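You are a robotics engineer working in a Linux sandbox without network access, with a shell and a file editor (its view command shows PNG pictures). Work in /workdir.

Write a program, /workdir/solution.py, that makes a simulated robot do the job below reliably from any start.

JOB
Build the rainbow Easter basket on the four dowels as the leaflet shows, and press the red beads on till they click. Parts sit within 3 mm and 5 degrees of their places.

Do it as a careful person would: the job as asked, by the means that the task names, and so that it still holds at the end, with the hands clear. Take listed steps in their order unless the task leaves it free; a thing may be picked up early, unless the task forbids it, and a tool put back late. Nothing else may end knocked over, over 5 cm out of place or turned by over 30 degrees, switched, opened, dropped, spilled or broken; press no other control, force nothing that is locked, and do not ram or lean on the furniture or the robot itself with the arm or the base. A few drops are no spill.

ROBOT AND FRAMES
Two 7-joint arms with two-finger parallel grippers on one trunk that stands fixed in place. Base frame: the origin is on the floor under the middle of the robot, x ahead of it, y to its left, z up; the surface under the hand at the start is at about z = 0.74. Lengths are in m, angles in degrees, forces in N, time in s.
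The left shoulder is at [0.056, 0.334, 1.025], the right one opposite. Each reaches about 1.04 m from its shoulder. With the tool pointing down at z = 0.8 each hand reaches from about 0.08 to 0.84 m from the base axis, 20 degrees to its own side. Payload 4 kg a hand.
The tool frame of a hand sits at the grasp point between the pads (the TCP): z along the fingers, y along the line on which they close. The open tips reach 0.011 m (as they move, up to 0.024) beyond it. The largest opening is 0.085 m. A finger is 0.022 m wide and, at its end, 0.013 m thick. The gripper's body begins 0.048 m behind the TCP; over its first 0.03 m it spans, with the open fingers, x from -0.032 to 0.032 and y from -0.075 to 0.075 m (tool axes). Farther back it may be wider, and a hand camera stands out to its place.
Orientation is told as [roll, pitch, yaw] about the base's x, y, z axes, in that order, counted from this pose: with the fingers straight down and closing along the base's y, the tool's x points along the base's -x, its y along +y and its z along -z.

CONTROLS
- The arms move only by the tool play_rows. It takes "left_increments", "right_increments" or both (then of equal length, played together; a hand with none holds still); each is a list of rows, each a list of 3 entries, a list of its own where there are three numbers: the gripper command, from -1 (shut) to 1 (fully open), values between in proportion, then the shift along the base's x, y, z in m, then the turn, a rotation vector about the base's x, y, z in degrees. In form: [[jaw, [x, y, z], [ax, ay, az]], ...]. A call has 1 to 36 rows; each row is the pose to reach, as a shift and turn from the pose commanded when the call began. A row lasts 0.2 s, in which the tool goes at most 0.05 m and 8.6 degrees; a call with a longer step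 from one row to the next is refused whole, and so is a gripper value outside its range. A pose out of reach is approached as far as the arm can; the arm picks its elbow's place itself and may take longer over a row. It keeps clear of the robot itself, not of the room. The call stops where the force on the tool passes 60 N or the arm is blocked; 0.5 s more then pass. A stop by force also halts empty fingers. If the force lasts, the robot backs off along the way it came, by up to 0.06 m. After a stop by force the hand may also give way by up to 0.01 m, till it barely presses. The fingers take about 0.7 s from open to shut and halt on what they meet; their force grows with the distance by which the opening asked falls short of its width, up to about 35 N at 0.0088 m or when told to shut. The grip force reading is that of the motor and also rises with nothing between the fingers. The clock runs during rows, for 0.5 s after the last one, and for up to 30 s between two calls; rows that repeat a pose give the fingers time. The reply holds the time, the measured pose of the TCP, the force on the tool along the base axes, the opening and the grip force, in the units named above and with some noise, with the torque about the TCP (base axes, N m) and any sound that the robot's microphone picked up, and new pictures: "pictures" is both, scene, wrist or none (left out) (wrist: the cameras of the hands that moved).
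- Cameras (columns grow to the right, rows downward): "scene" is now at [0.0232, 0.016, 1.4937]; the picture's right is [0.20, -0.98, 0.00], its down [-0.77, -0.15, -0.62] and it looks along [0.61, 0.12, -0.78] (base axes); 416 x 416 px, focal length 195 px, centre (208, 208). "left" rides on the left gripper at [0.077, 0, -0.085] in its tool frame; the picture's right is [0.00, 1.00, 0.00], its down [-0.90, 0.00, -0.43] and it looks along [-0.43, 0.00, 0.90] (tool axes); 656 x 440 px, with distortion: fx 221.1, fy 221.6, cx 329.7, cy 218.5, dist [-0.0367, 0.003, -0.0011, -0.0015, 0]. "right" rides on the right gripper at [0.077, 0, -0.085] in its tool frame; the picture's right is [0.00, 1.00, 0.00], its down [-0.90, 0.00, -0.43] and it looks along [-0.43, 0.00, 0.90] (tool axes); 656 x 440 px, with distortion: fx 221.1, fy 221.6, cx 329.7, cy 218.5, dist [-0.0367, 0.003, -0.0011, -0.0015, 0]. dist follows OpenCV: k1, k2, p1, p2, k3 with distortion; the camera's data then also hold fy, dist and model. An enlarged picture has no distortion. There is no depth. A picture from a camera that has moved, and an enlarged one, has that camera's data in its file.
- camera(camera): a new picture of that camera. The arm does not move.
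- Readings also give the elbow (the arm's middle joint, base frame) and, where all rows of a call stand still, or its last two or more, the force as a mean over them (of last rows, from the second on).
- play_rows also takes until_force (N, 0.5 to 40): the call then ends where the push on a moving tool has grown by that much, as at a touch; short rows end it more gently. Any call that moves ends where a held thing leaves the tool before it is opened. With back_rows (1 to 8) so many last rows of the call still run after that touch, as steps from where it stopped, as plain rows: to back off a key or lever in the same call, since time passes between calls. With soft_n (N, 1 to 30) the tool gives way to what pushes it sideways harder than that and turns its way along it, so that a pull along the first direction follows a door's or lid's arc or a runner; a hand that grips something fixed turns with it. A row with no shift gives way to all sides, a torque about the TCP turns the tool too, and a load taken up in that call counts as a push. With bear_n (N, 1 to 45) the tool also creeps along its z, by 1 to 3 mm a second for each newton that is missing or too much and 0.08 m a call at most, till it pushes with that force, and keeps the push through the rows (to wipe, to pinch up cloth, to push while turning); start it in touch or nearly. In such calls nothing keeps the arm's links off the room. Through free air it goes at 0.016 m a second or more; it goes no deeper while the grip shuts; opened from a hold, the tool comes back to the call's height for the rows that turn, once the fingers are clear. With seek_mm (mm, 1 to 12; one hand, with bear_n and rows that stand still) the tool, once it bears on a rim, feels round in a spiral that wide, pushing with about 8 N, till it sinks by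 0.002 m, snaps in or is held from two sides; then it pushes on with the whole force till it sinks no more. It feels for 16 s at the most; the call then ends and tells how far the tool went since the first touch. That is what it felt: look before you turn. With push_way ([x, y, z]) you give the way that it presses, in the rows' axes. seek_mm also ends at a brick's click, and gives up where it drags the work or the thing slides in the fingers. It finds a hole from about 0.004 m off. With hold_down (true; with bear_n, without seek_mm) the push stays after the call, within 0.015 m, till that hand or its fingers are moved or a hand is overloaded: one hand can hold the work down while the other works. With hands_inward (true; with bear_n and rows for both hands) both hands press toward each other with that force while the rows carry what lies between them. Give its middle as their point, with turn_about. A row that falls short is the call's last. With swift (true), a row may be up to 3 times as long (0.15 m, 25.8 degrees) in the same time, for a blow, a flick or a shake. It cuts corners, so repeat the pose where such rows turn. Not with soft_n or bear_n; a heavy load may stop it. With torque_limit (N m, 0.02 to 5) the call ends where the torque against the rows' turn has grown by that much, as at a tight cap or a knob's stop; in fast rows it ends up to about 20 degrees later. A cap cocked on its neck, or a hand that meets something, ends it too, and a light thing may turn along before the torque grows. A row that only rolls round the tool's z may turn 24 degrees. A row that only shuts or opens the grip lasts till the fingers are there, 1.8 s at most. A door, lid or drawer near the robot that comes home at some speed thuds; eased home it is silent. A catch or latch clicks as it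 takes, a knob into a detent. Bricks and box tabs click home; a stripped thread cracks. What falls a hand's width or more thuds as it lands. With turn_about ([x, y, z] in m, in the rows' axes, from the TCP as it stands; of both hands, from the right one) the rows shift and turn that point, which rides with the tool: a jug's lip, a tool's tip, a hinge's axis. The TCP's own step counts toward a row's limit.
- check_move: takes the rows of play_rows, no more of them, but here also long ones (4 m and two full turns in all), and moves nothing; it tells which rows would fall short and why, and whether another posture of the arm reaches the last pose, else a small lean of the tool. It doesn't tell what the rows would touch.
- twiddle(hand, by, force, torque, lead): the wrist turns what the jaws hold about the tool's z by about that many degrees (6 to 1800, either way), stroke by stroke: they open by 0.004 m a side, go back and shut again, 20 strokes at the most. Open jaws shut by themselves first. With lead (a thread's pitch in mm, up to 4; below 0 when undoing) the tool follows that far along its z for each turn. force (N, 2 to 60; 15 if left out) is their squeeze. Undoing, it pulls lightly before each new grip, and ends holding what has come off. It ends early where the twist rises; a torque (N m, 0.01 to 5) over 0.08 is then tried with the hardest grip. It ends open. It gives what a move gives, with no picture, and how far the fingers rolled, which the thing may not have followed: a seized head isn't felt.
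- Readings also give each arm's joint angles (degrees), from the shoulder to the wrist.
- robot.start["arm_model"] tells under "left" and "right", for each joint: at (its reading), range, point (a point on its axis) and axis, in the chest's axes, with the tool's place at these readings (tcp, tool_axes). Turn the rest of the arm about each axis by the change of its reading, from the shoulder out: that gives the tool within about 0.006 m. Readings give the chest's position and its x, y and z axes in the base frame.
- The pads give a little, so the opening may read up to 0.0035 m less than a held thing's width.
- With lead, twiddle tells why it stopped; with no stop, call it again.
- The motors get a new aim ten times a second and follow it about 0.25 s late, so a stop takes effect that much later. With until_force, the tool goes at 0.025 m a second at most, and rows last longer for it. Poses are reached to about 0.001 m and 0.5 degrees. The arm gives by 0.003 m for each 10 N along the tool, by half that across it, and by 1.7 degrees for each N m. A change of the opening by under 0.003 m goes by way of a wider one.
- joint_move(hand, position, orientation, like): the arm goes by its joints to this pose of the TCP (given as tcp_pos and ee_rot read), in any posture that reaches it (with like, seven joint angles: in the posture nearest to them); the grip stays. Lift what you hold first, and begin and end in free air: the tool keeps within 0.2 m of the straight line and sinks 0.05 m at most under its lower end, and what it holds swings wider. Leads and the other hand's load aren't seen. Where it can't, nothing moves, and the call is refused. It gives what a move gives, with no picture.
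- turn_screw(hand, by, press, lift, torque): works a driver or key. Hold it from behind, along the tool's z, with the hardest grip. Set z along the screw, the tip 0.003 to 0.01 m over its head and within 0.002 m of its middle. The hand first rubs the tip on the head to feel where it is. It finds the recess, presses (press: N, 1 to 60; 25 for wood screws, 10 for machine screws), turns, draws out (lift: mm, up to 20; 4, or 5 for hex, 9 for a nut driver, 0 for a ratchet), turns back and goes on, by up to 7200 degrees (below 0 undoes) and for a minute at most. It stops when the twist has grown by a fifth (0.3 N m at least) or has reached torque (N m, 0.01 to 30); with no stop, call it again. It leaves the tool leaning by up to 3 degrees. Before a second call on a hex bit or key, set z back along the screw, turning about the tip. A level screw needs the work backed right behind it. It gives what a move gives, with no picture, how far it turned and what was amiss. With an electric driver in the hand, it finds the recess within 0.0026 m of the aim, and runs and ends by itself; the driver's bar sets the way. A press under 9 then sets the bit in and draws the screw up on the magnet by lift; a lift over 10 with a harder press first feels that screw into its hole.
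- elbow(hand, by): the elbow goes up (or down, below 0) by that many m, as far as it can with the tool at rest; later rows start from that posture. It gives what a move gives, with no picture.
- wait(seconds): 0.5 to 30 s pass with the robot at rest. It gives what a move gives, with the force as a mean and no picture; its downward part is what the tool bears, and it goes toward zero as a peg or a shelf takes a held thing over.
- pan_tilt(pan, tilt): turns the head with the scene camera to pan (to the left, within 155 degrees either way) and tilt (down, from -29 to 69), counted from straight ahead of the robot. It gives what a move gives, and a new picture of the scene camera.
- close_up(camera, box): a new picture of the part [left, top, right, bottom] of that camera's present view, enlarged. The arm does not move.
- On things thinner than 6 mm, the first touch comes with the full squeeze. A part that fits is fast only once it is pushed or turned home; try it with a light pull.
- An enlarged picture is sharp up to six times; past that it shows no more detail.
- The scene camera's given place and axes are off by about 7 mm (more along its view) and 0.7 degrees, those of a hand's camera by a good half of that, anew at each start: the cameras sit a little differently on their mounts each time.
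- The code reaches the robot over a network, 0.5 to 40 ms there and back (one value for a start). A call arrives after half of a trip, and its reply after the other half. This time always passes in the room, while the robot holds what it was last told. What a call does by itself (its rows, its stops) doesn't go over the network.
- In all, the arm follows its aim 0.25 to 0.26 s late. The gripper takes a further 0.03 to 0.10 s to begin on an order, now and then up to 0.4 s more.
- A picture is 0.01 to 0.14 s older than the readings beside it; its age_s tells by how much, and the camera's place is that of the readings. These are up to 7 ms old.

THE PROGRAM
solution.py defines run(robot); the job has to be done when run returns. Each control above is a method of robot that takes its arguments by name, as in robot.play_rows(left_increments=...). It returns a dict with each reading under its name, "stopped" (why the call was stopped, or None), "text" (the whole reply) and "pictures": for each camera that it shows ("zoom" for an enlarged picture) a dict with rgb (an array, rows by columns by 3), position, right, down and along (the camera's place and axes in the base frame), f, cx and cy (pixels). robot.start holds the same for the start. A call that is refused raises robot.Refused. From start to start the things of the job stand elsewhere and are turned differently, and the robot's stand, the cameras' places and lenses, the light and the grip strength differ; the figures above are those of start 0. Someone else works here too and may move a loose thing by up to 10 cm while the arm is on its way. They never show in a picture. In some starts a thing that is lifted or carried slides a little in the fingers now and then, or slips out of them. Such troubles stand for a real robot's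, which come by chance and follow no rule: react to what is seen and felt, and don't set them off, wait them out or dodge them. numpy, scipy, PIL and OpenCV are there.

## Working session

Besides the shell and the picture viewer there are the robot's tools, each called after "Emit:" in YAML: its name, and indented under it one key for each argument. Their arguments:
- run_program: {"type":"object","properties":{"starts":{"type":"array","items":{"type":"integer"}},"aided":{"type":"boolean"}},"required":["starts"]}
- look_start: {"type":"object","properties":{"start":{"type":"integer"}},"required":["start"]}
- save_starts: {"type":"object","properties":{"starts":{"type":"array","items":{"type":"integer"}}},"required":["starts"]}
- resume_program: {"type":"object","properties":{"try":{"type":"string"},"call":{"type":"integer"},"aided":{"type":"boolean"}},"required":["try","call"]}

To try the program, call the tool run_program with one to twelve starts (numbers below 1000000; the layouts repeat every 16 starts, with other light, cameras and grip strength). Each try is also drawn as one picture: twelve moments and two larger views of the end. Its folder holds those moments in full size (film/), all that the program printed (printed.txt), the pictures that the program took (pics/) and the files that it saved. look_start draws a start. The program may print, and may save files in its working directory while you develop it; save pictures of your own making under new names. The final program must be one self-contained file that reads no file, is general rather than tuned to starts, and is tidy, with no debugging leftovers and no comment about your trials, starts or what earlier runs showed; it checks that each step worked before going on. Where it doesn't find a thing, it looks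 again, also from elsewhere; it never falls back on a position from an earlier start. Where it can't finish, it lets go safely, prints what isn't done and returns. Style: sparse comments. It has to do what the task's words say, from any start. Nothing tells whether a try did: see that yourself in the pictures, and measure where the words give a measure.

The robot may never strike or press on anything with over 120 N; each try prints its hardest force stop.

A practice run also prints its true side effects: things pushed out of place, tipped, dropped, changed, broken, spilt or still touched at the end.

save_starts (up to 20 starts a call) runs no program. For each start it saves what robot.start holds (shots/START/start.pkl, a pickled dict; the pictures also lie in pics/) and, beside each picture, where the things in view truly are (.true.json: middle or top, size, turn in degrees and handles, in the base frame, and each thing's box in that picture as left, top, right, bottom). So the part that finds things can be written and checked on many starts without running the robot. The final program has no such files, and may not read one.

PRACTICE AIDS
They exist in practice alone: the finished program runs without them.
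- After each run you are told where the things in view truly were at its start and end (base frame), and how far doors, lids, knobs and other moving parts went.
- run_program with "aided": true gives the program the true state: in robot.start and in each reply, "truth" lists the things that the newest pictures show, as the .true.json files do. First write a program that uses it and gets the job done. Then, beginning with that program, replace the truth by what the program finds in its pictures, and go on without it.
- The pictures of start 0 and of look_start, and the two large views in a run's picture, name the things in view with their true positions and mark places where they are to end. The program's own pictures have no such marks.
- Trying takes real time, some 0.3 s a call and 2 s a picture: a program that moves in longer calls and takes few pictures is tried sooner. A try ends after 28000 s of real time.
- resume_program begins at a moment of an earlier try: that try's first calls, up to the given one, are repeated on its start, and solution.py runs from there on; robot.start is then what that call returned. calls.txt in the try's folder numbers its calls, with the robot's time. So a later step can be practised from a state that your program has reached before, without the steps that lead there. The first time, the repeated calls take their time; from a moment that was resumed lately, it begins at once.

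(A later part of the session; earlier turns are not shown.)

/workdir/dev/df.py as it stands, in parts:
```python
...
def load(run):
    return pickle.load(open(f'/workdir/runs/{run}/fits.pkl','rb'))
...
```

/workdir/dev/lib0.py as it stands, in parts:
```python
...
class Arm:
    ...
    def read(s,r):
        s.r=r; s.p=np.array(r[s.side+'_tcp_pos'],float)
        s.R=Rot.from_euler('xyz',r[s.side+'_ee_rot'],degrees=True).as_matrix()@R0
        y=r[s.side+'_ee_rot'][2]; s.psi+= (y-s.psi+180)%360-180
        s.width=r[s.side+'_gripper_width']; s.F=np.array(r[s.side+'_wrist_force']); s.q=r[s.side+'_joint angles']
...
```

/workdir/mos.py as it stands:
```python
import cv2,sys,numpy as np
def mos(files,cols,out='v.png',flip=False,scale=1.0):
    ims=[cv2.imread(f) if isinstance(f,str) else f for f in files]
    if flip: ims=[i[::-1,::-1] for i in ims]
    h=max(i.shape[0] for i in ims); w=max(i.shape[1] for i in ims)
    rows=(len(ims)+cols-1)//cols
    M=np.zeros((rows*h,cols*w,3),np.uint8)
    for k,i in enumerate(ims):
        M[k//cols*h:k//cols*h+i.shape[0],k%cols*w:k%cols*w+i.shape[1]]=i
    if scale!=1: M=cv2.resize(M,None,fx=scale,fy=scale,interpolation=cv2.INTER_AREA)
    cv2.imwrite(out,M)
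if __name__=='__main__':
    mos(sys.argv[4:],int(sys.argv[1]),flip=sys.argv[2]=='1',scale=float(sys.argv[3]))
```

```bash
cd /workdir; grep -n "sunk" dev/src_015/*.py dev/src_013/*.py; grep -hE "SHORT|joint_move|TROUBLE" runs/017_*/notes.txt | cut -c1-260 | head -70; cat dev/lib.py
```

```text
dev/src_015/e_plan.py:39:        self.sunk_fingers = np.vstack(fingers) if max(floors) == TABLE else None
dev/src_015/e_plan.py:113:            if grasp.sunk_fingers is not None:
dev/src_015/e_plan.py:114:                prior += 150 * max(self.inside(grasp.sunk_fingers).max() - self.inside(part.position) + 0.005, 0)
dev/src_015/f_job.py:210:        if arm.gap_to(goal) > 0.003 and grasp.sunk_fingers is not None and isinstance(part, Slat):
dev/src_013/e_plan.py:39:        self.sunk_fingers = np.vstack(fingers) if max(floors) == TABLE else None
dev/src_013/e_plan.py:109:            if grasp.sunk_fingers is not None:
dev/src_013/e_plan.py:110:                prior += 150 * max(self.inside(grasp.sunk_fingers).max() - self.inside(part.position) + 0.005, 0)
[2 11s] joint_move [-50.3, 16.7, -5.3, 91.0, 1.2, 72.2, 89.9]
[258 378s] TROUBLE in travel the yellow slat slipped out of the fingers
[432 650s] TROUBLE in travel the pink slat slipped out of the fingers
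[466 701s] TROUBLE in travel the pink slat slipped out of the fingers
[610 920s] TROUBLE in travel the white hoop slipped out of the fingers
[675 1015s] TROUBLE in travel the red bead slipped out of the fingers
[711 1079s] TROUBLE in travel the red bead slipped out of the fingers
[892 1350s] TROUBLE in travel the red bead slipped out of the fingers
[906 1372s] joint_move [-49.7, 16.7, -4.9, 90.8, 1.5, 72.5, 89.6]
[963 1464s] travel SHORT goal [0.6582 0.0728 0.877 ] lean[ 0. -0.] tw-7 str0.676 left at [0.6325 0.0896 0.8905] F[-0.3  0.3  0.5] w0.085 j[175.3 -69.8  98.   60.1  68.5  92.9 -40.9]
[966 1466s] travel SHORT goal [ 0.6132 -0.0052  0.877 ] lean[ 0. -0.] tw1 str0.672 left at [0.6317 0.0884 0.8898] F[-0.1  0.9 -0.5] w0.085 j[175.2 -71.2  95.   60.6  71.2  94.3 -41.5]
[969 1470s] travel SHORT goal [ 0.6602 -0.0081  0.8191] lean[-3. -5.] tw-1 str0.670 left at [0.6331 0.0879 0.8904] F[ 0.  -0.9 -0.2] w0.0356 j[175.4 -71.2  95.1  60.   71.2  94.4 -41.3]
[969 1470s] TROUBLE in reach the left hand could not get to [ 0.66 -0.01  0.82]
[983 1492s] joint_move [-49.9, 16.9, -5.6, 90.3, 2.0, 73.2, 88.9]
[1040 1586s] travel SHORT goal [0.6001 0.0435 0.877 ] lean[ 0. -0.] tw43 str0.638 left at [0.5828 0.065  0.8917] F[ 0.6 -0.1 -0.1] w0.0851 j[175.6 -69.   95.4  69.7  68.8  92.7 -89.6]
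[1043 1588s] travel SHORT goal [ 0.6234 -0.0434  0.877 ] lean[ 0. -0.] tw49 str0.700 left at [0.5828 0.0651 0.8915] F[ 0.  -0.3  0.2] w0.0851 j[175.6 -69.   95.4  69.7  68.8  92.7 -89.6]
[1046 1592s] travel SHORT goal [ 0.6661 -0.0116  0.8183] lean[ 0. -0.] tw60 str0.709 left at [0.5844 0.0645 0.8917] F[ 0.2  0.1 -0.6] w0.0357 j[175.4 -69.   95.3  69.7  68.8  92.3 -90. ]
[1046 1592s] TROUBLE in reach the left hand could not get to [ 0.67 -0.01  0.82]
[1060 1614s] joint_move [-49.4, 17.0, -5.2, 90.0, 2.3, 73.5, 88.6]
[1117 1711s] travel SHORT goal [0.715  0.0579 0.8781] lean[-1. -3.] tw-52 str0.717 left at [0.6476 0.0899 0.9051] F[-0.3 -0.2  0.1] w0.0852 j[175.4 -70.2  94.7  58.3  72.   94.2 -21.8]
[1120 1713s] travel SHORT goal [0.6341 0.0321 0.877 ] lean[ 0. -0.] tw-47 str0.672 left at [0.6488 0.0902 0.9054] F[0.6 0.5 0.3] w0.0852 j[175.5 -70.2  94.8  58.   72.   94.2 -21.5]
[1123 1717s] travel SHORT goal [ 0.6661 -0.0112  0.8183] lean[ 0. -0.] tw-60 str0.709 left at [0.6499 0.0893 0.9056] F[-0.2  0.9  0.4] w0.035 j[175.4 -70.3  94.6  57.9  72.   94.  -20.6]
[1123 1717s] TROUBLE in reach the left hand could not get to [ 0.67 -0.01  0.82]
[1137 1741s] joint_move [-49.9, 16.7, -5.2, 90.6, 1.6, 72.6, 89.6]
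[1194 1833s] travel SHORT goal [ 0.5858 -0.0412  0.877 ] lean[ 0. -0.] tw110 str0.669 left at [0.5488 0.0547 0.9191] F[-0.1 -0.6 -0.3] w0.0856 j[ 175.3  -67.9   89.6   74.3   69.    96.  -148.3]
[1197 1835s] travel SHORT goal [ 0.6634 -0.0585  0.8795] lean[-3. -4.] tw108 str0.715 left at [0.549  0.0536 0.9194] F[ 0.3 -0.4 -0.3] w0.0856 j[ 175.4  -66.6   91.8   74.2   67.3   94.5 -147.6]
[1212 1859s] joint_move [-48.7, 17.0, -3.4, 90.5, 1.1, 72.8, 89.6]
[1269 1950s] travel SHORT goal [ 0.5859 -0.0413  0.877 ] lean[ 0. -0.] tw110 str0.669 left at [0.5488 0.0551 0.9187] F[0.7 0.4 0.2] w0.0856 j[ 175.4  -65.5   94.    73.8   65.3   93.3 -146.4]
[1272 1952s] travel SHORT goal [ 0.6636 -0.0586  0.8795] lean[-3. -4.] tw108 str0.715 left at [0.5496 0.0557 0.9179] F[ 0.2  0.1 -1.3] w0.0856 j[ 175.4  -65.5   94.2   73.7   65.4   93.3 -146.3]
[1287 1976s] joint_move [-48.2, 16.6, -3.7, 90.8, 1.4, 72.6, 88.9]
[1344 2071s] travel SHORT goal [ 0.5858 -0.0412  0.877 ] lean[ 0. -0.] tw110 str0.669 left at [0.5462 0.0556 0.9191] F[0.5 1.  0.1] w0.0856 j[ 175.2  -64.1   95.8   74.6   63.7   91.7 -146.3]
[1347 2073s] travel SHORT goal [ 0.6634 -0.0585  0.8795] lean[-3. -4.] tw108 str0.715 left at [0.5472 0.0548 0.9193] F[-0.8  0.7 -0.3] w0.0856 j[ 175.4  -65.    94.4   74.3   64.9   92.8 -146.6]
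[1362 2099s] joint_move [-51.0, 16.8, -6.0, 90.3, 1.3, 73.0, 90.1]
[1419 2196s] travel SHORT goal [ 0.5858 -0.0412  0.877 ] lean[ 0. -0.] tw110 str0.669 left at [0.5478 0.0537 0.9189] F[-0.4 -0.9 -0.9] w0.0856 j[ 175.5  -66.4   92.5   73.9   66.5   94.3 -147. ]
[1422 2198s] travel SHORT goal [ 0.6635 -0.0586  0.8795] lean[-3. -4.] tw108 str0.715 left at [0.5488 0.0532 0.9188] F[-0.4  0.4  0.1] w0.0856 j[ 175.2  -67.3   90.8   74.1   67.8   95.  -147.4]
[1437 2222s] joint_move [-48.7, 16.5, -3.9, 91.0, 1.2, 72.2, 89.7]
[1494 2317s] travel SHORT goal [ 0.5858 -0.0412  0.877 ] lean[ 0. -0.] tw110 str0.669 left at [0.5469 0.0546 0.9195] F[-0.4 -0.5  0.8] w0.0856 j[ 175.3  -66.6   91.9   74.    66.7   94.7 -147.3]
[1497 2318s] travel SHORT goal [ 0.6635 -0.0586  0.8795] lean[-3. -4.] tw108 str0.715 left at [0.5479 0.054  0.9195] F[-0.4 -0.2  1. ] w0.0856 j[ 175.4  -67.3   90.8   73.8   67.7   95.5 -147.5]
[1512 2343s] joint_move [-49.3, 16.8, -4.7, 90.4, 1.5, 73.1, 89.2]
[1569 2441s] travel SHORT goal [ 0.5857 -0.0413  0.877 ] lean[ 0. -0.] tw110 str0.669 left at [0.5476 0.0536 0.9177] F[-0.2  0.7  0.7] w0.0856 j[ 175.5  -64.6   95.5   74.2   64.2   92.  -146.4]
[1572 2442s] travel SHORT goal [ 0.6633 -0.0586  0.8795] lean[-3. -4.] tw108 str0.715 left at [0.5484 0.053  0.9182] F[-0.5 -0.3  0.1] w0.0856 j[ 175.2  -65.2   94.3   74.4   65.    92.2 -146.7]
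[1578 2458s] joint_move [-49.6, 16.8, -5.1, 90.8, 1.6, 72.4, 89.1]
[169 291s] TROUBLE in travel the blue slat slipped out of the fingers
[234 382s] TROUBLE in pick the blue slat has moved
[301 494s] TROUBLE in travel the green slat slipped out of the fingers
[337 593s] TROUBLE in travel the green slat slipped out of the fingers
[455 800s] TROUBLE in travel the green slat slipped out of the fingers
[521 937s] travel SHORT goal [0.311  0.0964 0.8517] lean[ 9. -0.] tw-44 str0.405 left at [0.3117 0.1006 0.8868] F[-0.4  0.2  0. ] w0.0324 j[175.5 -50.2  96.  116.1  53.2  77.7 -10.5]
[521 937s] TROUBLE in reach the left hand could not get to [0.31 0.1  0.85]
[536 962s] joint_move [-48.9, 17.0, -4.1, 90.5, 1.4, 72.7, 89.6]
[682 1217s] TROUBLE in travel the yellow slat slipped out of the fingers
[791 1370s] TROUBLE in travel the orange slat slipped out of the fingers
[813 1412s] joint_move [-50.2, 16.7, -5.7, 90.7, 2.0, 72.7, 89.1]
[940 1567s] TROUBLE in travel the white hoop slipped out of the fingers
[1007 1655s] TROUBLE in travel the red bead slipped out of the fingers
[1102 1808s] TROUBLE in travel the red bead slipped out of the fingers
[1171 1918s] travel SHORT goal [0.2794 0.0777 0.9293] lean[ 18. -13.] tw-20 str0.429 left at [0.4051 0.0572 0.9598] F[-0.1 -0.1  0. ] w0.0851 j[175.5 -52.1  90.9  96.5  56.4  90.4  31.1]
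[1183 1934s] TROUBLE in drag no hand can get at the red bead
[1197 1974s] joint_move [-49.3, 17.0, -4.4, 90.3, 1.0, 73.0, 90.1]
[1259 2078s] TROUBLE in drag no hand can get at the red bead
[1271 2114s] joint_move [-48.8, 16.7, -4.3, 90.7, 1.4, 72.8, 89.4]
[1334 2218s] TROUBLE in drag no hand can get at the red bead
[1346 2256s] joint_move [-49.7, 16.6, -5.4, 90.5, 1.9, 73.3, 88.8]
[1411 2367s] TROUBLE in drag no hand can get at the red bead
[1423 2405s] joint_move [-49.0, 16.8, -3.7, 90.6, 1.1, 72.6, 90.6]
[1486 2508s] TROUBLE in drag no hand can get at the red bead
[1498 2544s] joint_move [-49.6, 16.7, -4.7, 90.8, 1.5, 72.7, 89.7]
[1559 2646s] TROUBLE in drag no hand can get at the red bead
[1572 2685s] joint_move [-50.2, 16.8, -6.0, 90.7, 2.1, 72.5, 88.8]
[163 235s] TROUBLE in travel the blue slat slipped out of the fingers
import sys,glob,pickle,time,types; sys.path.insert(0,'/workdir')
from mos import mos
exec(''.join(open(f).read() for f in sorted(glob.glob('/workdir/src/*.py'))))
np.set_printoptions(suppress=True,linewidth=200,precision=3)
class Fake:
    def __init__(s,side): s.side=side; s.mount=np.eye(4)
def views_of(L,arms=None):
    arms=arms or {s:Fake(s) for s in('left','right')}
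    V=[]
    for e in L:
        a=arms[e['side']]; a.T=e['T']; a.width=e['width']; v=View(e['pic'],a); v.e=e; V.append(v)
    return V,arms
def draw(v,parts,hidden=(),k=1,reach=.0012):
    im=cv2.resize(np.clip(v.picture['rgb'],0,255).astype(np.uint8)[...,::-1],None,fx=k,fy=k,interpolation=cv2.INTER_CUBIC)
    fr=v.free(hidden)
    cs,_=cv2.findContours(cv2.resize(fr,None,fx=k,fy=k,interpolation=0),cv2.RETR_LIST,cv2.CHAIN_APPROX_NONE); cv2.drawContours(im,cs,-1,(255,255,0),1)
    for p in parts:
        for m in marks_of(p,p.T,v,fr,reach):
            for u,d in zip(m['uv'],misses(m,p.T)): cv2.circle(im,tuple(np.round((u+.5)*k-.5).astype(int)),1,(0,255,0) if abs(d)<.0005 else (0,0,255),-1)
        for c,piece in p.outlines:
            h=cv2.convexHull(np.round(((v.project(place(p.T,piece))+.5)*k-.5)*16).clip(-1e6,1e6).astype(np.int32)); cv2.polylines(im,[h],True,(255,0,0),1,cv2.LINE_AA,4) if k>1 else None
    return im
```

```bash
cd /workdir; python - <<'E'
import pickle
d=pickle.load(open('shots/0/start.pkl','rb'))
import json
print(json.dumps(d['arm_model']['left'],default=lambda x:x.tolist()))
E
grep -hE "SHORT|joint_move|TROUBLE" runs/015_*/notes.txt | cut -c1-260 | head -50
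```

```text
{"at": [-45.8, 30.98, -77.56, 79.57, 30.23, 92.6, 151.75], "range": [[-175.0, 175.0], [-126.0, 126.0], [-175.0, 175.0], [2.0, 145.0], [-175.0, 175.0], [-117.0, 117.0], [-175.0, 175.0]], "point": [[0.06, 0.33, -0.1284], [0.0561, 0.3337, 0.0], [0.1271, 0.4158, 0.1804], [0.1998, 0.4887, 0.3639], [0.3805, 0.3854, 0.3768], [0.4737, 0.3352, 0.3817], [0.4737, 0.335, 0.2142]], "axis": [[0.0, 0.0, -1.0], [-0.7169, 0.6972, 0.0], [0.3589, 0.369, 0.8574], [0.4293, 0.7504, -0.5026], [0.8801, -0.4726, 0.0461], [0.4731, 0.881, 0.0004], [0.001, 0.0, -1.0]], "slides": [false, false, false, false, false, false, false], "tcp": [0.4739, 0.335, 0.0722], "tool_axes": [[-1.0, -0.0003, -0.001], [-0.0003, 1.0, -0.0001], [0.001, 0.0, -1.0]]}
[294 398s] TROUBLE in travel the yellow slat slipped out of the fingers
[2 11s] joint_move [-48.4, 16.8, -3.2, 90.7, 0.9, 72.6, 90.3]
[303 447s] TROUBLE in travel the orange slat slipped out of the fingers
[94 174s] TROUBLE in travel the purple slat slipped out of the fingers
[340 502s] TROUBLE in travel the green slat slipped out of the fingers
[207 329s] TROUBLE in travel the green slat slipped out of the fingers
[219 348s] joint_move [-48.7, 16.7, -3.4, 90.4, 1.0, 72.9, 90.2]
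[385 590s] TROUBLE in travel the orange slat slipped out of the fingers
[395 610s] joint_move [-49.5, 16.7, -4.7, 90.8, 1.2, 72.6, 89.8]
[477 748s] TROUBLE in pick the fingers met something beside the pink slat
[541 856s] TROUBLE in pick the fingers met something beside the pink slat
[551 875s] joint_move [-48.2, 16.5, -3.3, 91.1, 0.7, 72.4, 89.4]
```

```bash
cd /workdir; cat runs/019_start*/printed.txt | cut -c1-420; grep -h "sink" runs/015_start108/notes.txt | tail -6
```

```text
(0, 0, 0) SNAP 3N 7.5 [-1.  -0.6] F[-1.2  1.  -0.9] | 6N 4.9 [-1.  0.] F[-0.9  0.2  0.9]
(1.2, 0, 0) none 3N 13.8 [0.8909 0.6687] F[-0.5  0.4 -0.2] | 6N 14.7 [ 0.255  -0.1209] F[ 0.1 -1.   0.2] | 10N 4.4 [-0.2876 -0.5366] F[-3.2  0.6  8.8] | 15N 3.9 [ 0.7411 -0.5445] F[-4.2  1.2 14.7] | 22N 0.4 [ 0.8698 -0.9523] F[-3.6  1.5 14.8]
(0, 0, 0) none 3N 6.4 [0.3202 0.2035] F[-0.4  0.  -0.7] | 6N 2.6 [2.0024 0.2082] F[-3.4 -0.1  4.2] | 10N 3.5 [1.5784 0.2072] F[-4.5  0.7 11.9] | 15N 2.4 [2.1962 0.1025] F[-3.4  1.3 14.9] | 22N 0.1 [ 3.3188 -0.2844] F[-3.1  1.7 14.6]
(0, 0, 0) none 3N 11.2 [ 0.5983 -1.3066] F[ 0.2 -0.6  1.4] | 6N 12.1 [ 0.4983 -1.1066] F[-0.8  0.5  0.6] | 10N 3.2 [ 0.0981 -0.3058] F[-2.5  2.3  5.1] | 15N 4.6 [ 1.1114 -0.3093] F[-4.7  2.6 13.8] | 22N -0.1 [ 2.318 -0.911] F[-2.7  2.4 14. ]
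Trying again: the red bead does not go on its dowels.
Trying again: the fingers met something beside the red bead.
(0, 0, 0) SNAP 3N 4.0 [-1.7312 -0.4931] F[-0.7  0.2 -0.8]
(0, 1.2, 0) SNAP 3N 4.3 [-1.2791  1.1751] F[-1.3 -1.  -1.6]
Trying again: the fingers met something beside the red bead.
Trying again: the fingers met something beside the red bead.
dev stop
time 850 calls 563 troubles 4
(0, 0, 8) SNAP 3N 2.8 [-0.1  0.1] F[0.1 0.3 2. ] | 6N 3.7 [-0.1  0.1] F[0.9 0.9 0.6] | 10N 4.8 [-0.1  0. ] F[-0.5  0.2  1. ] | 15N 5.9 [-0.0246 -0.0044] F[0.  0.5 1.8] | 22N 6.3 [ 0.6871 -1.2847] F[-1.7  3.1 15.4]
Trying again: the fingers met something beside the red bead.
(0, 0, 15) SNAP 3N 6.2 [-0.6785 -0.0209] F[ 0.8 -0.4 -0.1] | 6N 6.2 [-0.3785 -0.0209] F[ 0.4  0.  -0.1] | 10N 5.5 [-0.2176  0.441 ] F[ 0.4 -0.9  6.5] | 15N 5.4 [0.4421 1.4441] F[-2.4 -3.5 15.7] | 22N 2.3 [2.0231 2.7263] F[-0.5 -1.2 16.5]
(0, 0, 25) none 3N 7.0 [-0.2 -1. ] F[-1.  -0.2  0.3] | 6N 7.5 [-0.3189 -1.1189] F[-0.2 -1.1  1. ] | 10N 8.4 [-0.2622 -1.1622] F[ 0.2 -1.4  1.2] | 15N 6.3 [1.2523 0.1999] F[-2.  -1.8 10.2] | 22N 6.0 [1.9559 0.8212] F[-2.4 -1.8 17. ]
(0, 0, 0) none 3N 12.5 [0.8717 0.9349] F[0.3 0.4 0.3] | 6N 6.8 [ 0.5717 -0.2651] F[ 0.7 -0.1  1.5] | 10N 7.2 [ 0.4992 -0.1714] F[-0.9 -0.6  1.4] | 15N 8.1 [ 0.8533 -0.3184] F[-3.7 -2.3 11.8] | 22N 2.7 [1.289  0.4812] F[-3.3 -2.6 17.1]
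(0, 0, 0) none 3N 2.9 [-0.2 -0.6] F[ 0.2 -0.4 -0.5] | 6N 3.6 [-0.2 -0.5] F[ 0.  -1.5  1. ] | 10N 4.6 [-0.0911 -0.3862] F[-2.3 -4.   9.5] | 15N 4.6 [ 0.4358 -0.2448] F[-3.7 -4.4 16.8] | 22N 1.3 [1.2673 1.1681] F[-1.4 -3.3 16.5]
Trying again: the red bead does not go on its dowels.
(0, 0, 0) SNAP 3N 3.3 [-0.8763 -0.265 ] F[-0.5  0.8 -1.9]
(-2, 0, 0) SNAP 3N 4.7 [0.7544 0.0014] F[ 1.7  1.2 -0.2]
time 459 calls 302 troubles 2
(0, 2, 0) none 3N 14.0 [0.0723 0.1161] F[-0.5 -0.2  1.3] | 6N 14.8 [ 0.2 -0.1] F[-0.7  0.2  0.1] | 10N 15.8 [ 0.3 -0.1] F[0.2 0.  0.9] | 15N 13.1 [ 2.1833 -2.0485] F[-0.5 -0.2  1.2] | 22N 6.6 [ 3.1155 -0.293 ] F[-1.3  5.  14.7]
(0, 0, 0) none 3N 12.7 [-0.8105 -0.6643] F[0.1 0.  0.3] | 6N 6.6 [-0.8105  0.2357] F[-1.2 -0.4  1.2] | 10N 7.0 [-0.8874  0.3231] F[0.1 0.1 0.5] | 15N 7.5 [-0.6  0.7] F[-0.9  0.3  0.2] | 22N 7.5 [-0.2979  0.7588] F[-2.8  3.8 15.9]
(0, 0, 0) none 3N 14.1 [0.2217 0.7881] F[-0.6  0.   0. ] | 6N 14.7 [0.0932 0.5871] F[-0.3 -0.4  0.3] | 10N 5.1 [-0.2851  1.1752] F[-1.2 -0.9 -0.2] | 15N 6.2 [-0.1783  1.1881] F[-3.2  1.7 14.9] | 22N 3.1 [1.3673 0.9195] F[-1.1  2.  20.6]
Trying again: the red bead does not go on its dowels.
Trying again: the red bead has moved.
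(0, 0, 0) SNAP 3N 13.5 [0.4936 0.4944] F[0.6 0.9 0.8] | 6N 4.8 [-0.7989  0.4273] F[-0.1  0.6  0.7]
(0, 0, -12) none 3N 5.3 [-1.0318 -1.0349] F[ 0.6 -1.   0.5] | 6N 5.5 [-0.9646 -1.0459] F[-0.6 -0.3  0.3] | 10N 5.6 [-0.8297 -1.2825] F[ 0.6 -1.1 -0.4] | 15N 7.1 [-1.0297 -0.5825] F[-1.  -1.5  1.1] | 22N 8.3 [-1.232 -0.44 ] F[-2.1 -3.3 18.3]
(0, 0, 0) none 3N 14.0 [-0.0965 -0.212 ] F[-1.1  0.  -0.1] | 6N 14.9 [ 0.0035 -0.212 ] F[-0.7  0.3  0.5] | 10N 16.1 [ 0.4026 -0.209 ] F[ 0.7 -0.8  0.2] | 15N 6.7 [-0.8311 -0.2104] F[-1.7 -0.3  2.5] | 22N 7.9 [-0.6328  0.1488] F[-3.  -4.3 20. ]
(0, 0, 0) SNAP 3N 5.6 [-0.6984 -0.431 ] F[-0.6 -0.7  1.3] | 6N 4.0 [-0.5984 -0.331 ] F[-1.7  0.7  1.6] | 10N 5.2 [-0.5984 -0.331 ] F[-0.6 -1.   1.7] | 15N 6.3 [-0.6337  0.0296] F[-1.9 -2.6 14.1] | 22N 3.0 [0.1581 0.05  ] F[-2.8 -5.4 20.4]
(2.8, 0, 0) none 3N 13.3 [0.1 0. ] F[-0.2  1.   1.3] | 6N 14.2 [0.1 0. ] F[ 0.4 -0.5  2.1] | 10N 14.9 [ 0.6 -0.2] F[ 0.1 -0.2  0.3] | 15N 7.6 [ 1.7722 -2.0085] F[-0.1 -0.5 13.7] | 22N -8.0 [-0.2446  0.6979] F[ 0.6 -0.5  0. ]
(0, 0, 0) none 3N 13.9 [-0.0157 -0.0857] F[-0.5  0.2  0.4] | 6N 14.7 [ 0.2843 -0.3857] F[-0.3  0.4  1.2] | 10N 15.6 [ 0.2771 -0.7415] F[ 1.  -0.8  1.4] | 15N -0.4 [ 0.3686 -0.2714] F[ 1.2 -0.4 -0.9] | 22N -0.5 [ 0.4686 -0.0714] F[ 0.8 -0.4  0.4]
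(0, 0, 0) none 3N 9.3 [0.  0.1] F[0.3 0.  0.5] | 6N 10.1 [0.1 0. ] F[-0.5  0.2  0.4] | 10N 11.2 [ 0.3347 -0.1607] F[ 1.4 -0.3  0.9] | 15N 4.7 [ 4.3892 -3.2811] F[ 5.  -4.2  8.3] | 22N -5.1 [0.5581 0.5382] F[ 1.1 -0.2  0.7]
Trying again: the red bead does not go on its dowels.
(0, 0, 0) none 3N 15.6 [-0.3564 -0.2964] F[0.1 0.  1.2] | 6N 16.5 [-0.3564 -0.2964] F[-0.3  0.4  2. ] | 10N 17.7 [-0.1564 -0.4964] F[-0.3  1.   2.2] | 15N 4.8 [ 4.921  -4.4578] F[ 5.8 -3.7  8.1] | 22N -5.1 [ 0.4436 -0.8964] F[ 0.8 -0.1 -0.3]
(0, 0, 0) none 3N 11.3 [0.3 0.1] F[-0.2 -0.2  1.2] | 6N 12.1 [0.4 0. ] F[-0.2  0.6  0.3] | 10N 13.3 [1.1 0.1] F[-0.2  0.2  2.3] | 15N 6.1 [ 3.7739 -5.6039] F[ 3.2 -6.9  9.7] | 22N -6.5 [0.7 0. ] F[ 0.1 -0.8 -0.1]
(0, 0, 0) none 3N 15.1 [ 0.3 -0.2] F[-0.8 -0.5  1.9] | 6N 15.9 [ 0.4 -0.4] F[-0.2 -0.1  0.3] | 10N 17.1 [ 0.4299 -0.528 ] F[-0.3  0.9  1. ] | 15N 18.2 [ 0.7758 -0.699 ] F[-0.3 -1.1  1.8] | 22N 0.1 [0.1421 0.3981] F[ 0.3 -0.5 -0.1]
Trying again: the red bead does not go on its dowels.
dev stop
time 830 calls 501 troubles 4
[615 890s] sink left -1.4 left at [0.5235 0.0591 0.9247] F[ 0.5  0.  -1.4] w0.0137
[616 891s] sink left 2.6 left at [0.5233 0.0591 0.9237] F[-0.8 -0.3  1. ] w0.0137
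[640 926s] sink left 3.1 left at [0.4768 0.1191 0.8552] F[-1.5  3.3  4.7] w0.0197
[665 961s] sink left 2.6 left at [0.587  0.1101 0.856 ] F[-1.4  1.8  3.9] w0.02
[695 1003s] sink left 3.7 right at [0.465  0.0103 0.8546] F[-2.2 -2.8  8.8] w0.0194
[722 1039s] sink left 3.3 right at [ 0.5741 -0.003   0.8558] F[0.3 0.5 0.2] w0.0204
```

```bash
cd /workdir; cat dev/st.py; python - <<'E'
import glob,re,collections
tot=collections.Counter()
for d in sorted(glob.glob('runs/01[2-7]_*')):
    try: L=open(d+'/notes.txt').read().split('\n')
    except: continue
    red=False; seq=''; errs=[]
    for i,l in enumerate(L):
        if '======' in l: red=' red ' in l; seq+='|' if red else ''
        if red and '] sink' in l:
            ok='snap' in L[i-1]
            seq+='o' if ok else 'X('+l.split()[4]+')'; tot[ok]+=1
    if seq: print(d[5:],seq)
print(tot)
E
```

```text
import glob,re,sys,numpy as np,collections
C=collections.Counter(); rows=[]
for d in sorted(sum((glob.glob(f'/workdir/runs/{p}*') for p in sys.argv[1:]),[])):
    try: L=open(d+'/notes.txt').read().split('======')[1:]
    except: continue
    for blk in L:
        col=blk.split()[0]; kind='bead' if col=='red' else 'hoop' if col=='white' else 'slat'
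        n=len(re.findall('line_up True',blk)); ok='seat True' in blk
        if n: C[kind,n,ok]+=1
        if n>1 or n and not ok:
            print(d[14:],blk.split('\n')[0],re.findall(r'\[(\d+) \d+s\] line_up',blk)[0],n,ok,re.findall(r'sink left (\S+)',blk))
        if kind=='bead' and n==1 and ok:
            a=re.search(r'line_up True \S+ at \[([^\]]*)\]',blk); b=re.search(r'sink left (\S+) \S+ at \[([^\]]*)\]',blk)
            A,B=np.array(a[1].split(),float),np.array(b[2].split(),float); rows.append([float(b[1]),1e3*np.linalg.norm((B-A)[:2])])
print(sorted(C.items())); r=np.array(rows); print(np.percentile(r,[0,10,50,90,100],axis=0).round(1).T)
013_start0 ||o|o|o|o
013_start3 |o|o|||o|o
013_start6 ||o|o||||||||
013_start9 |o||o|o||o
014_start0 |||||||
014_start9 ||||||||
015_start100 |o|o|o|o
015_start101 |o|o|X(2.9)o|o
015_start103 |o|o|o|o
015_start104 |o|o|o|o
015_start106 |o|o|o|o
015_start108 |o|o|o|o
015_start111 |o|o|o|o
015_start97 |o|X(10.7)o|X(12.9)o|o
015_start98 |o|X(3.5)o|o|o
016_start107 |||||||||
016_start112 ||o||X(12.1)X(12.3)X(12.3)|o||X(13.8)X(14.2)X(14.0)||o|o
016_start121 ||o|o||o|||||||X(13.8)X(13.1)X(14.1)|X(11.0)X(13.1)X(13.6)||o
017_start102 |||o||||||||||||
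017_start107 ||o|o|||||||
017_start109 |X(3.4)X(4.5)X(4.8)||o||o|||||X(12.1)X(13.8)X(14.3)||o||||||||
017_start115 |o|o|||X(11.8)X(12.2)X(12.4)|o|||||o
017_start116 |o||o||o|||o
017_start117 |o||o||||o||o
Counter({True: 76, False: 25})
```

```bash
cd /workdir; for r in 015_start106 015_start108 015_start102 016_start124 017_start124 017_start102 016_start102; do echo "## $r"; grep -E "\] (grasp|pick|TROUBLE|topple|lay_down|======|   reply)" runs/$r/notes.txt | python -c "
import sys,re
blk=sys.stdin.read().split('======')
for b in blk:
    m=re.findall(r'rp\[ *(\S+) +(\S+) *\]',b)
    if m and abs(float(m[-1][0].rstrip(']')))>12:
        L=[l for l in b.split('\n') if l.strip()]
        print('\n'.join(l[:190] for l in L[2:-1] if 'snap' not in l)); print()
" | head -24; done
```

```text
## 015_start106
[222 310s] grasp yellow slat [0.662  0.3273 0.7502] y97.3 rp[18.7 -2.8] left direct=True lean[ 1. 14.] off0.000 bite0.7 room14 span0.0187 tw-81 4.6s
[230 327s] pick True left at [0.6665 0.327  0.8142] F[-0.2  0.   0.4] w0.0184 hold z 0.0232 planned 0.0229

[249 358s] grasp yellow slat [ 0.6549 -0.1576  0.7489] y89.0 rp[37.1  0. ] right direct=False lean[ 0. 10.] off0.000 bite2.5 room14 span0.0201 tw74 5.2s
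[257 374s] pick True right at [ 0.6583 -0.1586  0.8111] F[ 0.1  0.  -2. ] w0.0199 hold z 0.0214 planned 0.0217
[262 384s] lay_down right at [ 0.5199 -0.126   0.8175] F[0.1 0.2 0.7] w0.0308

## 015_start108
[88 137s] grasp purple slat [0.4036 0.0446 0.7486] y89.9 rp[-35.1  -0.1] left direct=False lean[  0. -10.] off0.025 bite2.0 room14 span0.0201 tw-48 6.0s
[96 154s] pick True left at [0.3994 0.0706 0.8129] F[ 0.  -0.8 -0.2] w0.009 hold z 0.0215 planned 0.0221
[101 166s] lay_down left at [0.5265 0.2177 0.8181] F[0.2 1.5 0.1] w0.0204

[107 171s] grasp purple slat [0.5503 0.2046 0.7575] y149.7 rp[90.   0.3] left direct=False lean[-0. -0.] off-0.000 bite3.5 room14 span0.0090 tw-16 8.6s
[116 190s] pick True left at [0.5522 0.2046 0.8223] F[-0.7  0.2 -1. ] w0.0087 hold z 0.0215 planned 0.0210
[122 203s] topple left at [0.4872 0.2204 0.7837] F[ 0.  -0.2  0.3] w0.0404
[124 205s] lay_down left at [0.4879 0.2206 0.823 ] F[ 0.1  1.  -0.7] w0.0511

[131 210s] grasp purple slat [0.4996 0.2308 0.7571] y119.9 rp[-89.5   0.1] left direct=False lean[-0. -0.] off0.000 bite3.5 room14 span0.0091 tw-47 10.0s
[139 231s] pick True left at [0.4976 0.2346 0.8207] F[ 0.2  0.8 -0.8] w0.0086 hold z 0.0197 planned 0.0209
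[145 242s] topple left at [0.4879 0.2224 0.7842] F[ 0.1  0.6 -0.6] w0.0405
[147 245s] lay_down left at [0.4887 0.2223 0.8254] F[-0.4 -0.2 -0.3] w0.0515

[287 417s] grasp green slat [0.4949 0.5011 0.7495] y-0.0 rp[-36.3  -0.3] left direct=False lean[-10.  -0.] off0.000 bite3.1 room14 span0.0201 tw-27 4.4s
[295 432s] pick True left at [0.4937 0.5038 0.8128] F[-0.9 -0.3 -0.6] w0.0092 hold z 0.0209 planned 0.0212
[300 443s] lay_down left at [0.5175 0.3631 0.8191] F[-0.8  0.3  0.9] w0.0203

[306 449s] grasp green slat [0.5173 0.3641 0.7575] y59.6 rp[-87.7  -0.3] left direct=False lean[ 0. -0.] off-0.000 bite3.5 room14 span0.0097 tw56 7.4s
[316 469s] pick True left at [0.5159 0.364  0.8211] F[ 0.4 -0.8 -0.7] w0.0087 hold z 0.0217 planned 0.0208
[322 481s] topple left at [0.5459 0.3325 0.7837] F[ 0.5 -0.3  0. ] w0.0406
[324 483s] lay_down left at [0.5454 0.3324 0.8225] F[ 0.3  0.3 -0.7] w0.0511

[483 711s] grasp orange slat [0.4071 0.256  0.7513] y105.5 rp[-13.9   4. ] left direct=False lean[ 5. -9.] off0.025 bite2.5 room14 span0.0186 tw-59 6.2s
## 015_start102
[293 424s] grasp orange slat [ 0.3525 -0.1544  0.7493] y84.9 rp[-20.5  -2. ] right direct=True lean[  1. -14.] off0.000 bite0.3 room9 span0.0189 tw46 3.3s
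[302 445s] pick True right at [ 0.3465 -0.1553  0.814 ] F[ 0.3 -0.3 -0.4] w0.0185 hold z 0.0233 planned 0.0231
[303 447s]    reply: heard: thud, thud | stopped in row 8 (right hand): the held thing left the tool
[303 447s] TROUBLE in travel the orange slat slipped out of the fingers

## 016_start124
[84 144s] grasp purple slat [0.4033 0.0445 0.7487] y90.0 rp[-34.9  -0. ] left direct=False lean[  0. -10.] off0.025 bite2.1 room14 span0.0201 tw-48 7.8s
[90 160s]    reply: stopped in row 1 (left hand): the held thing left the tool
[90 160s] TROUBLE in pick the fingers missed the purple slat

[112 204s] grasp purple slat [0.4023 0.0433 0.7493] y90.0 rp[-29.8  -0.2] right direct=False lean[ 0. -5.] off-0.025 bite1.5 room14 span0.0201 tw38 8.9s
[119 222s] TROUBLE in pick the fingers missed the purple slat

## 017_start124
[86 146s] grasp purple slat [0.4035 0.0443 0.7485] y90.0 rp[-35.2   0.2] left direct=False lean[ -0. -10.] off0.025 bite1.9 room14 span0.0201 tw-48 7.0s
[93 163s]    reply: stopped in row 1 (left hand): the force on the tool passed its limit at 60 N (the readings are from after the stop)
[93 163s] TROUBLE in pick the fingers missed the purple slat

[259 420s] grasp green slat [0.4946 0.5004 0.7491] y0.0 rp[-39.2  -0.2] left direct=False lean[-10.  -0.] off0.000 bite2.3 room14 span0.0201 tw-27 5.3s
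[269 438s] pick True left at [0.4965 0.4219 0.8111] F[0.4 0.1 0.5] w0.02 hold z 0.0215 planned 0.0216
[274 451s] lay_down left at [0.5175 0.3628 0.8166] F[-0.6  0.  -0.5] w0.0308

[404 632s] grasp orange slat [0.4067 0.2557 0.7513] y105.6 rp[-12.6   4.4] left direct=False lean[ 4. -9.] off0.025 bite2.6 room14 span0.0184 tw-59 6.9s
[413 651s] pick True left at [0.474  0.2777 0.8121] F[-0.2  0.2 -0.7] w0.0182 hold z 0.0180 planned 0.0189
[418 663s] lay_down left at [0.5276 0.2391 0.8131] F[-0.3 -0.4 -0.2] w0.0289

[589 904s] grasp NONE white hoop [0.5815 0.0842 0.7938] y78.9 rp[42.1  0.2] 0.1s

[615 940s] grasp NONE white hoop [0.5819 0.0828 0.7939] y78.8 rp[42.   0.1] 0.2s

[642 988s] grasp NONE white hoop [0.5811 0.0828 0.7938] y79.0 rp[42.   0.2] 0.2s

[669 1034s] grasp NONE white hoop [0.5813 0.0818 0.7939] y79.0 rp[42.1  0.1] 0.2s

[700 1102s] grasp NONE white hoop [0.5818 0.0802 0.7938] y79.0 rp[42.1  0.1] 0.2s

[731 1166s] grasp NONE white hoop [0.5808 0.0803 0.7938] y79.2 rp[42.1  0.1] 0.3s

## 017_start102
[390 584s] grasp orange slat [ 0.3526 -0.1545  0.7496] y85.0 rp[-20.3  -2. ] right direct=True lean[  1. -14.] off0.000 bite0.1 room14 span0.0189 tw46 4.1s
[400 607s] pick True right at [ 0.4272 -0.1349  0.8139] F[-0.3  0.6 -0.5] w0.0179 hold z 0.0231 planned 0.0234

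[813 1215s] grasp red bead [0.4818 0.3574 0.7574] y84.0 rp[180.  34.] left direct=False lean[ 0. -0.] off0.000 bite6.5 room14 span0.0210 tw72 6.3s
[822 1233s] pick True left at [0.481  0.3573 0.8181] F[ 0.5 -0.3  0.8] w0.0209 hold z 0.0182 planned 0.0178
[828 1247s] lay_down left at [0.4985 0.3774 0.8077] F[-0.2  0.9 -0.1] w0.0324

[849 1273s] grasp red bead [0.4675 0.3794 0.7576] y-6.0 rp[180.  52.] left direct=False lean[-17. -30.] off-0.006 bite6.5 room14 span0.0210 tw-58 6.2s
[857 1295s] pick True left at [0.4631 0.3813 0.8187] F[-1.  -0.2  0.8] w0.0206 hold z 0.0179 planned 0.0178
[862 1307s] lay_down left at [0.5048 0.3776 0.8088] F[ 0.7 -0.3  0.4] w0.0317

## 016_start102
[307 534s] grasp green slat [0.485  0.229  0.7786] y144.1 rp[ 16.4 -19.9] left direct=True lean[-7. 15.] off0.006 bite3.5 room14 span0.0184 tw-28 12.9s
[316 558s] pick True left at [0.4851 0.2346 0.8428] F[ 0.1 -0.7 -0.2] w0.018 hold z 0.0218 planned 0.0218

[506 823s] grasp orange slat [ 0.3526 -0.1543  0.7496] y84.9 rp[-21.4  -1.9] right direct=False lean[  1. -10.] off-0.000 bite1.2 room14 span0.0194 tw49 4.9s
[515 847s] pick True right at [ 0.4282 -0.137   0.8129] F[-0.1 -0.6  0.1] w0.0184 hold z 0.0220 planned 0.0214
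[521 860s] lay_down right at [ 0.4982 -0.0874  0.816 ] F[-0.4  0.4 -1. ] w0.0292
```

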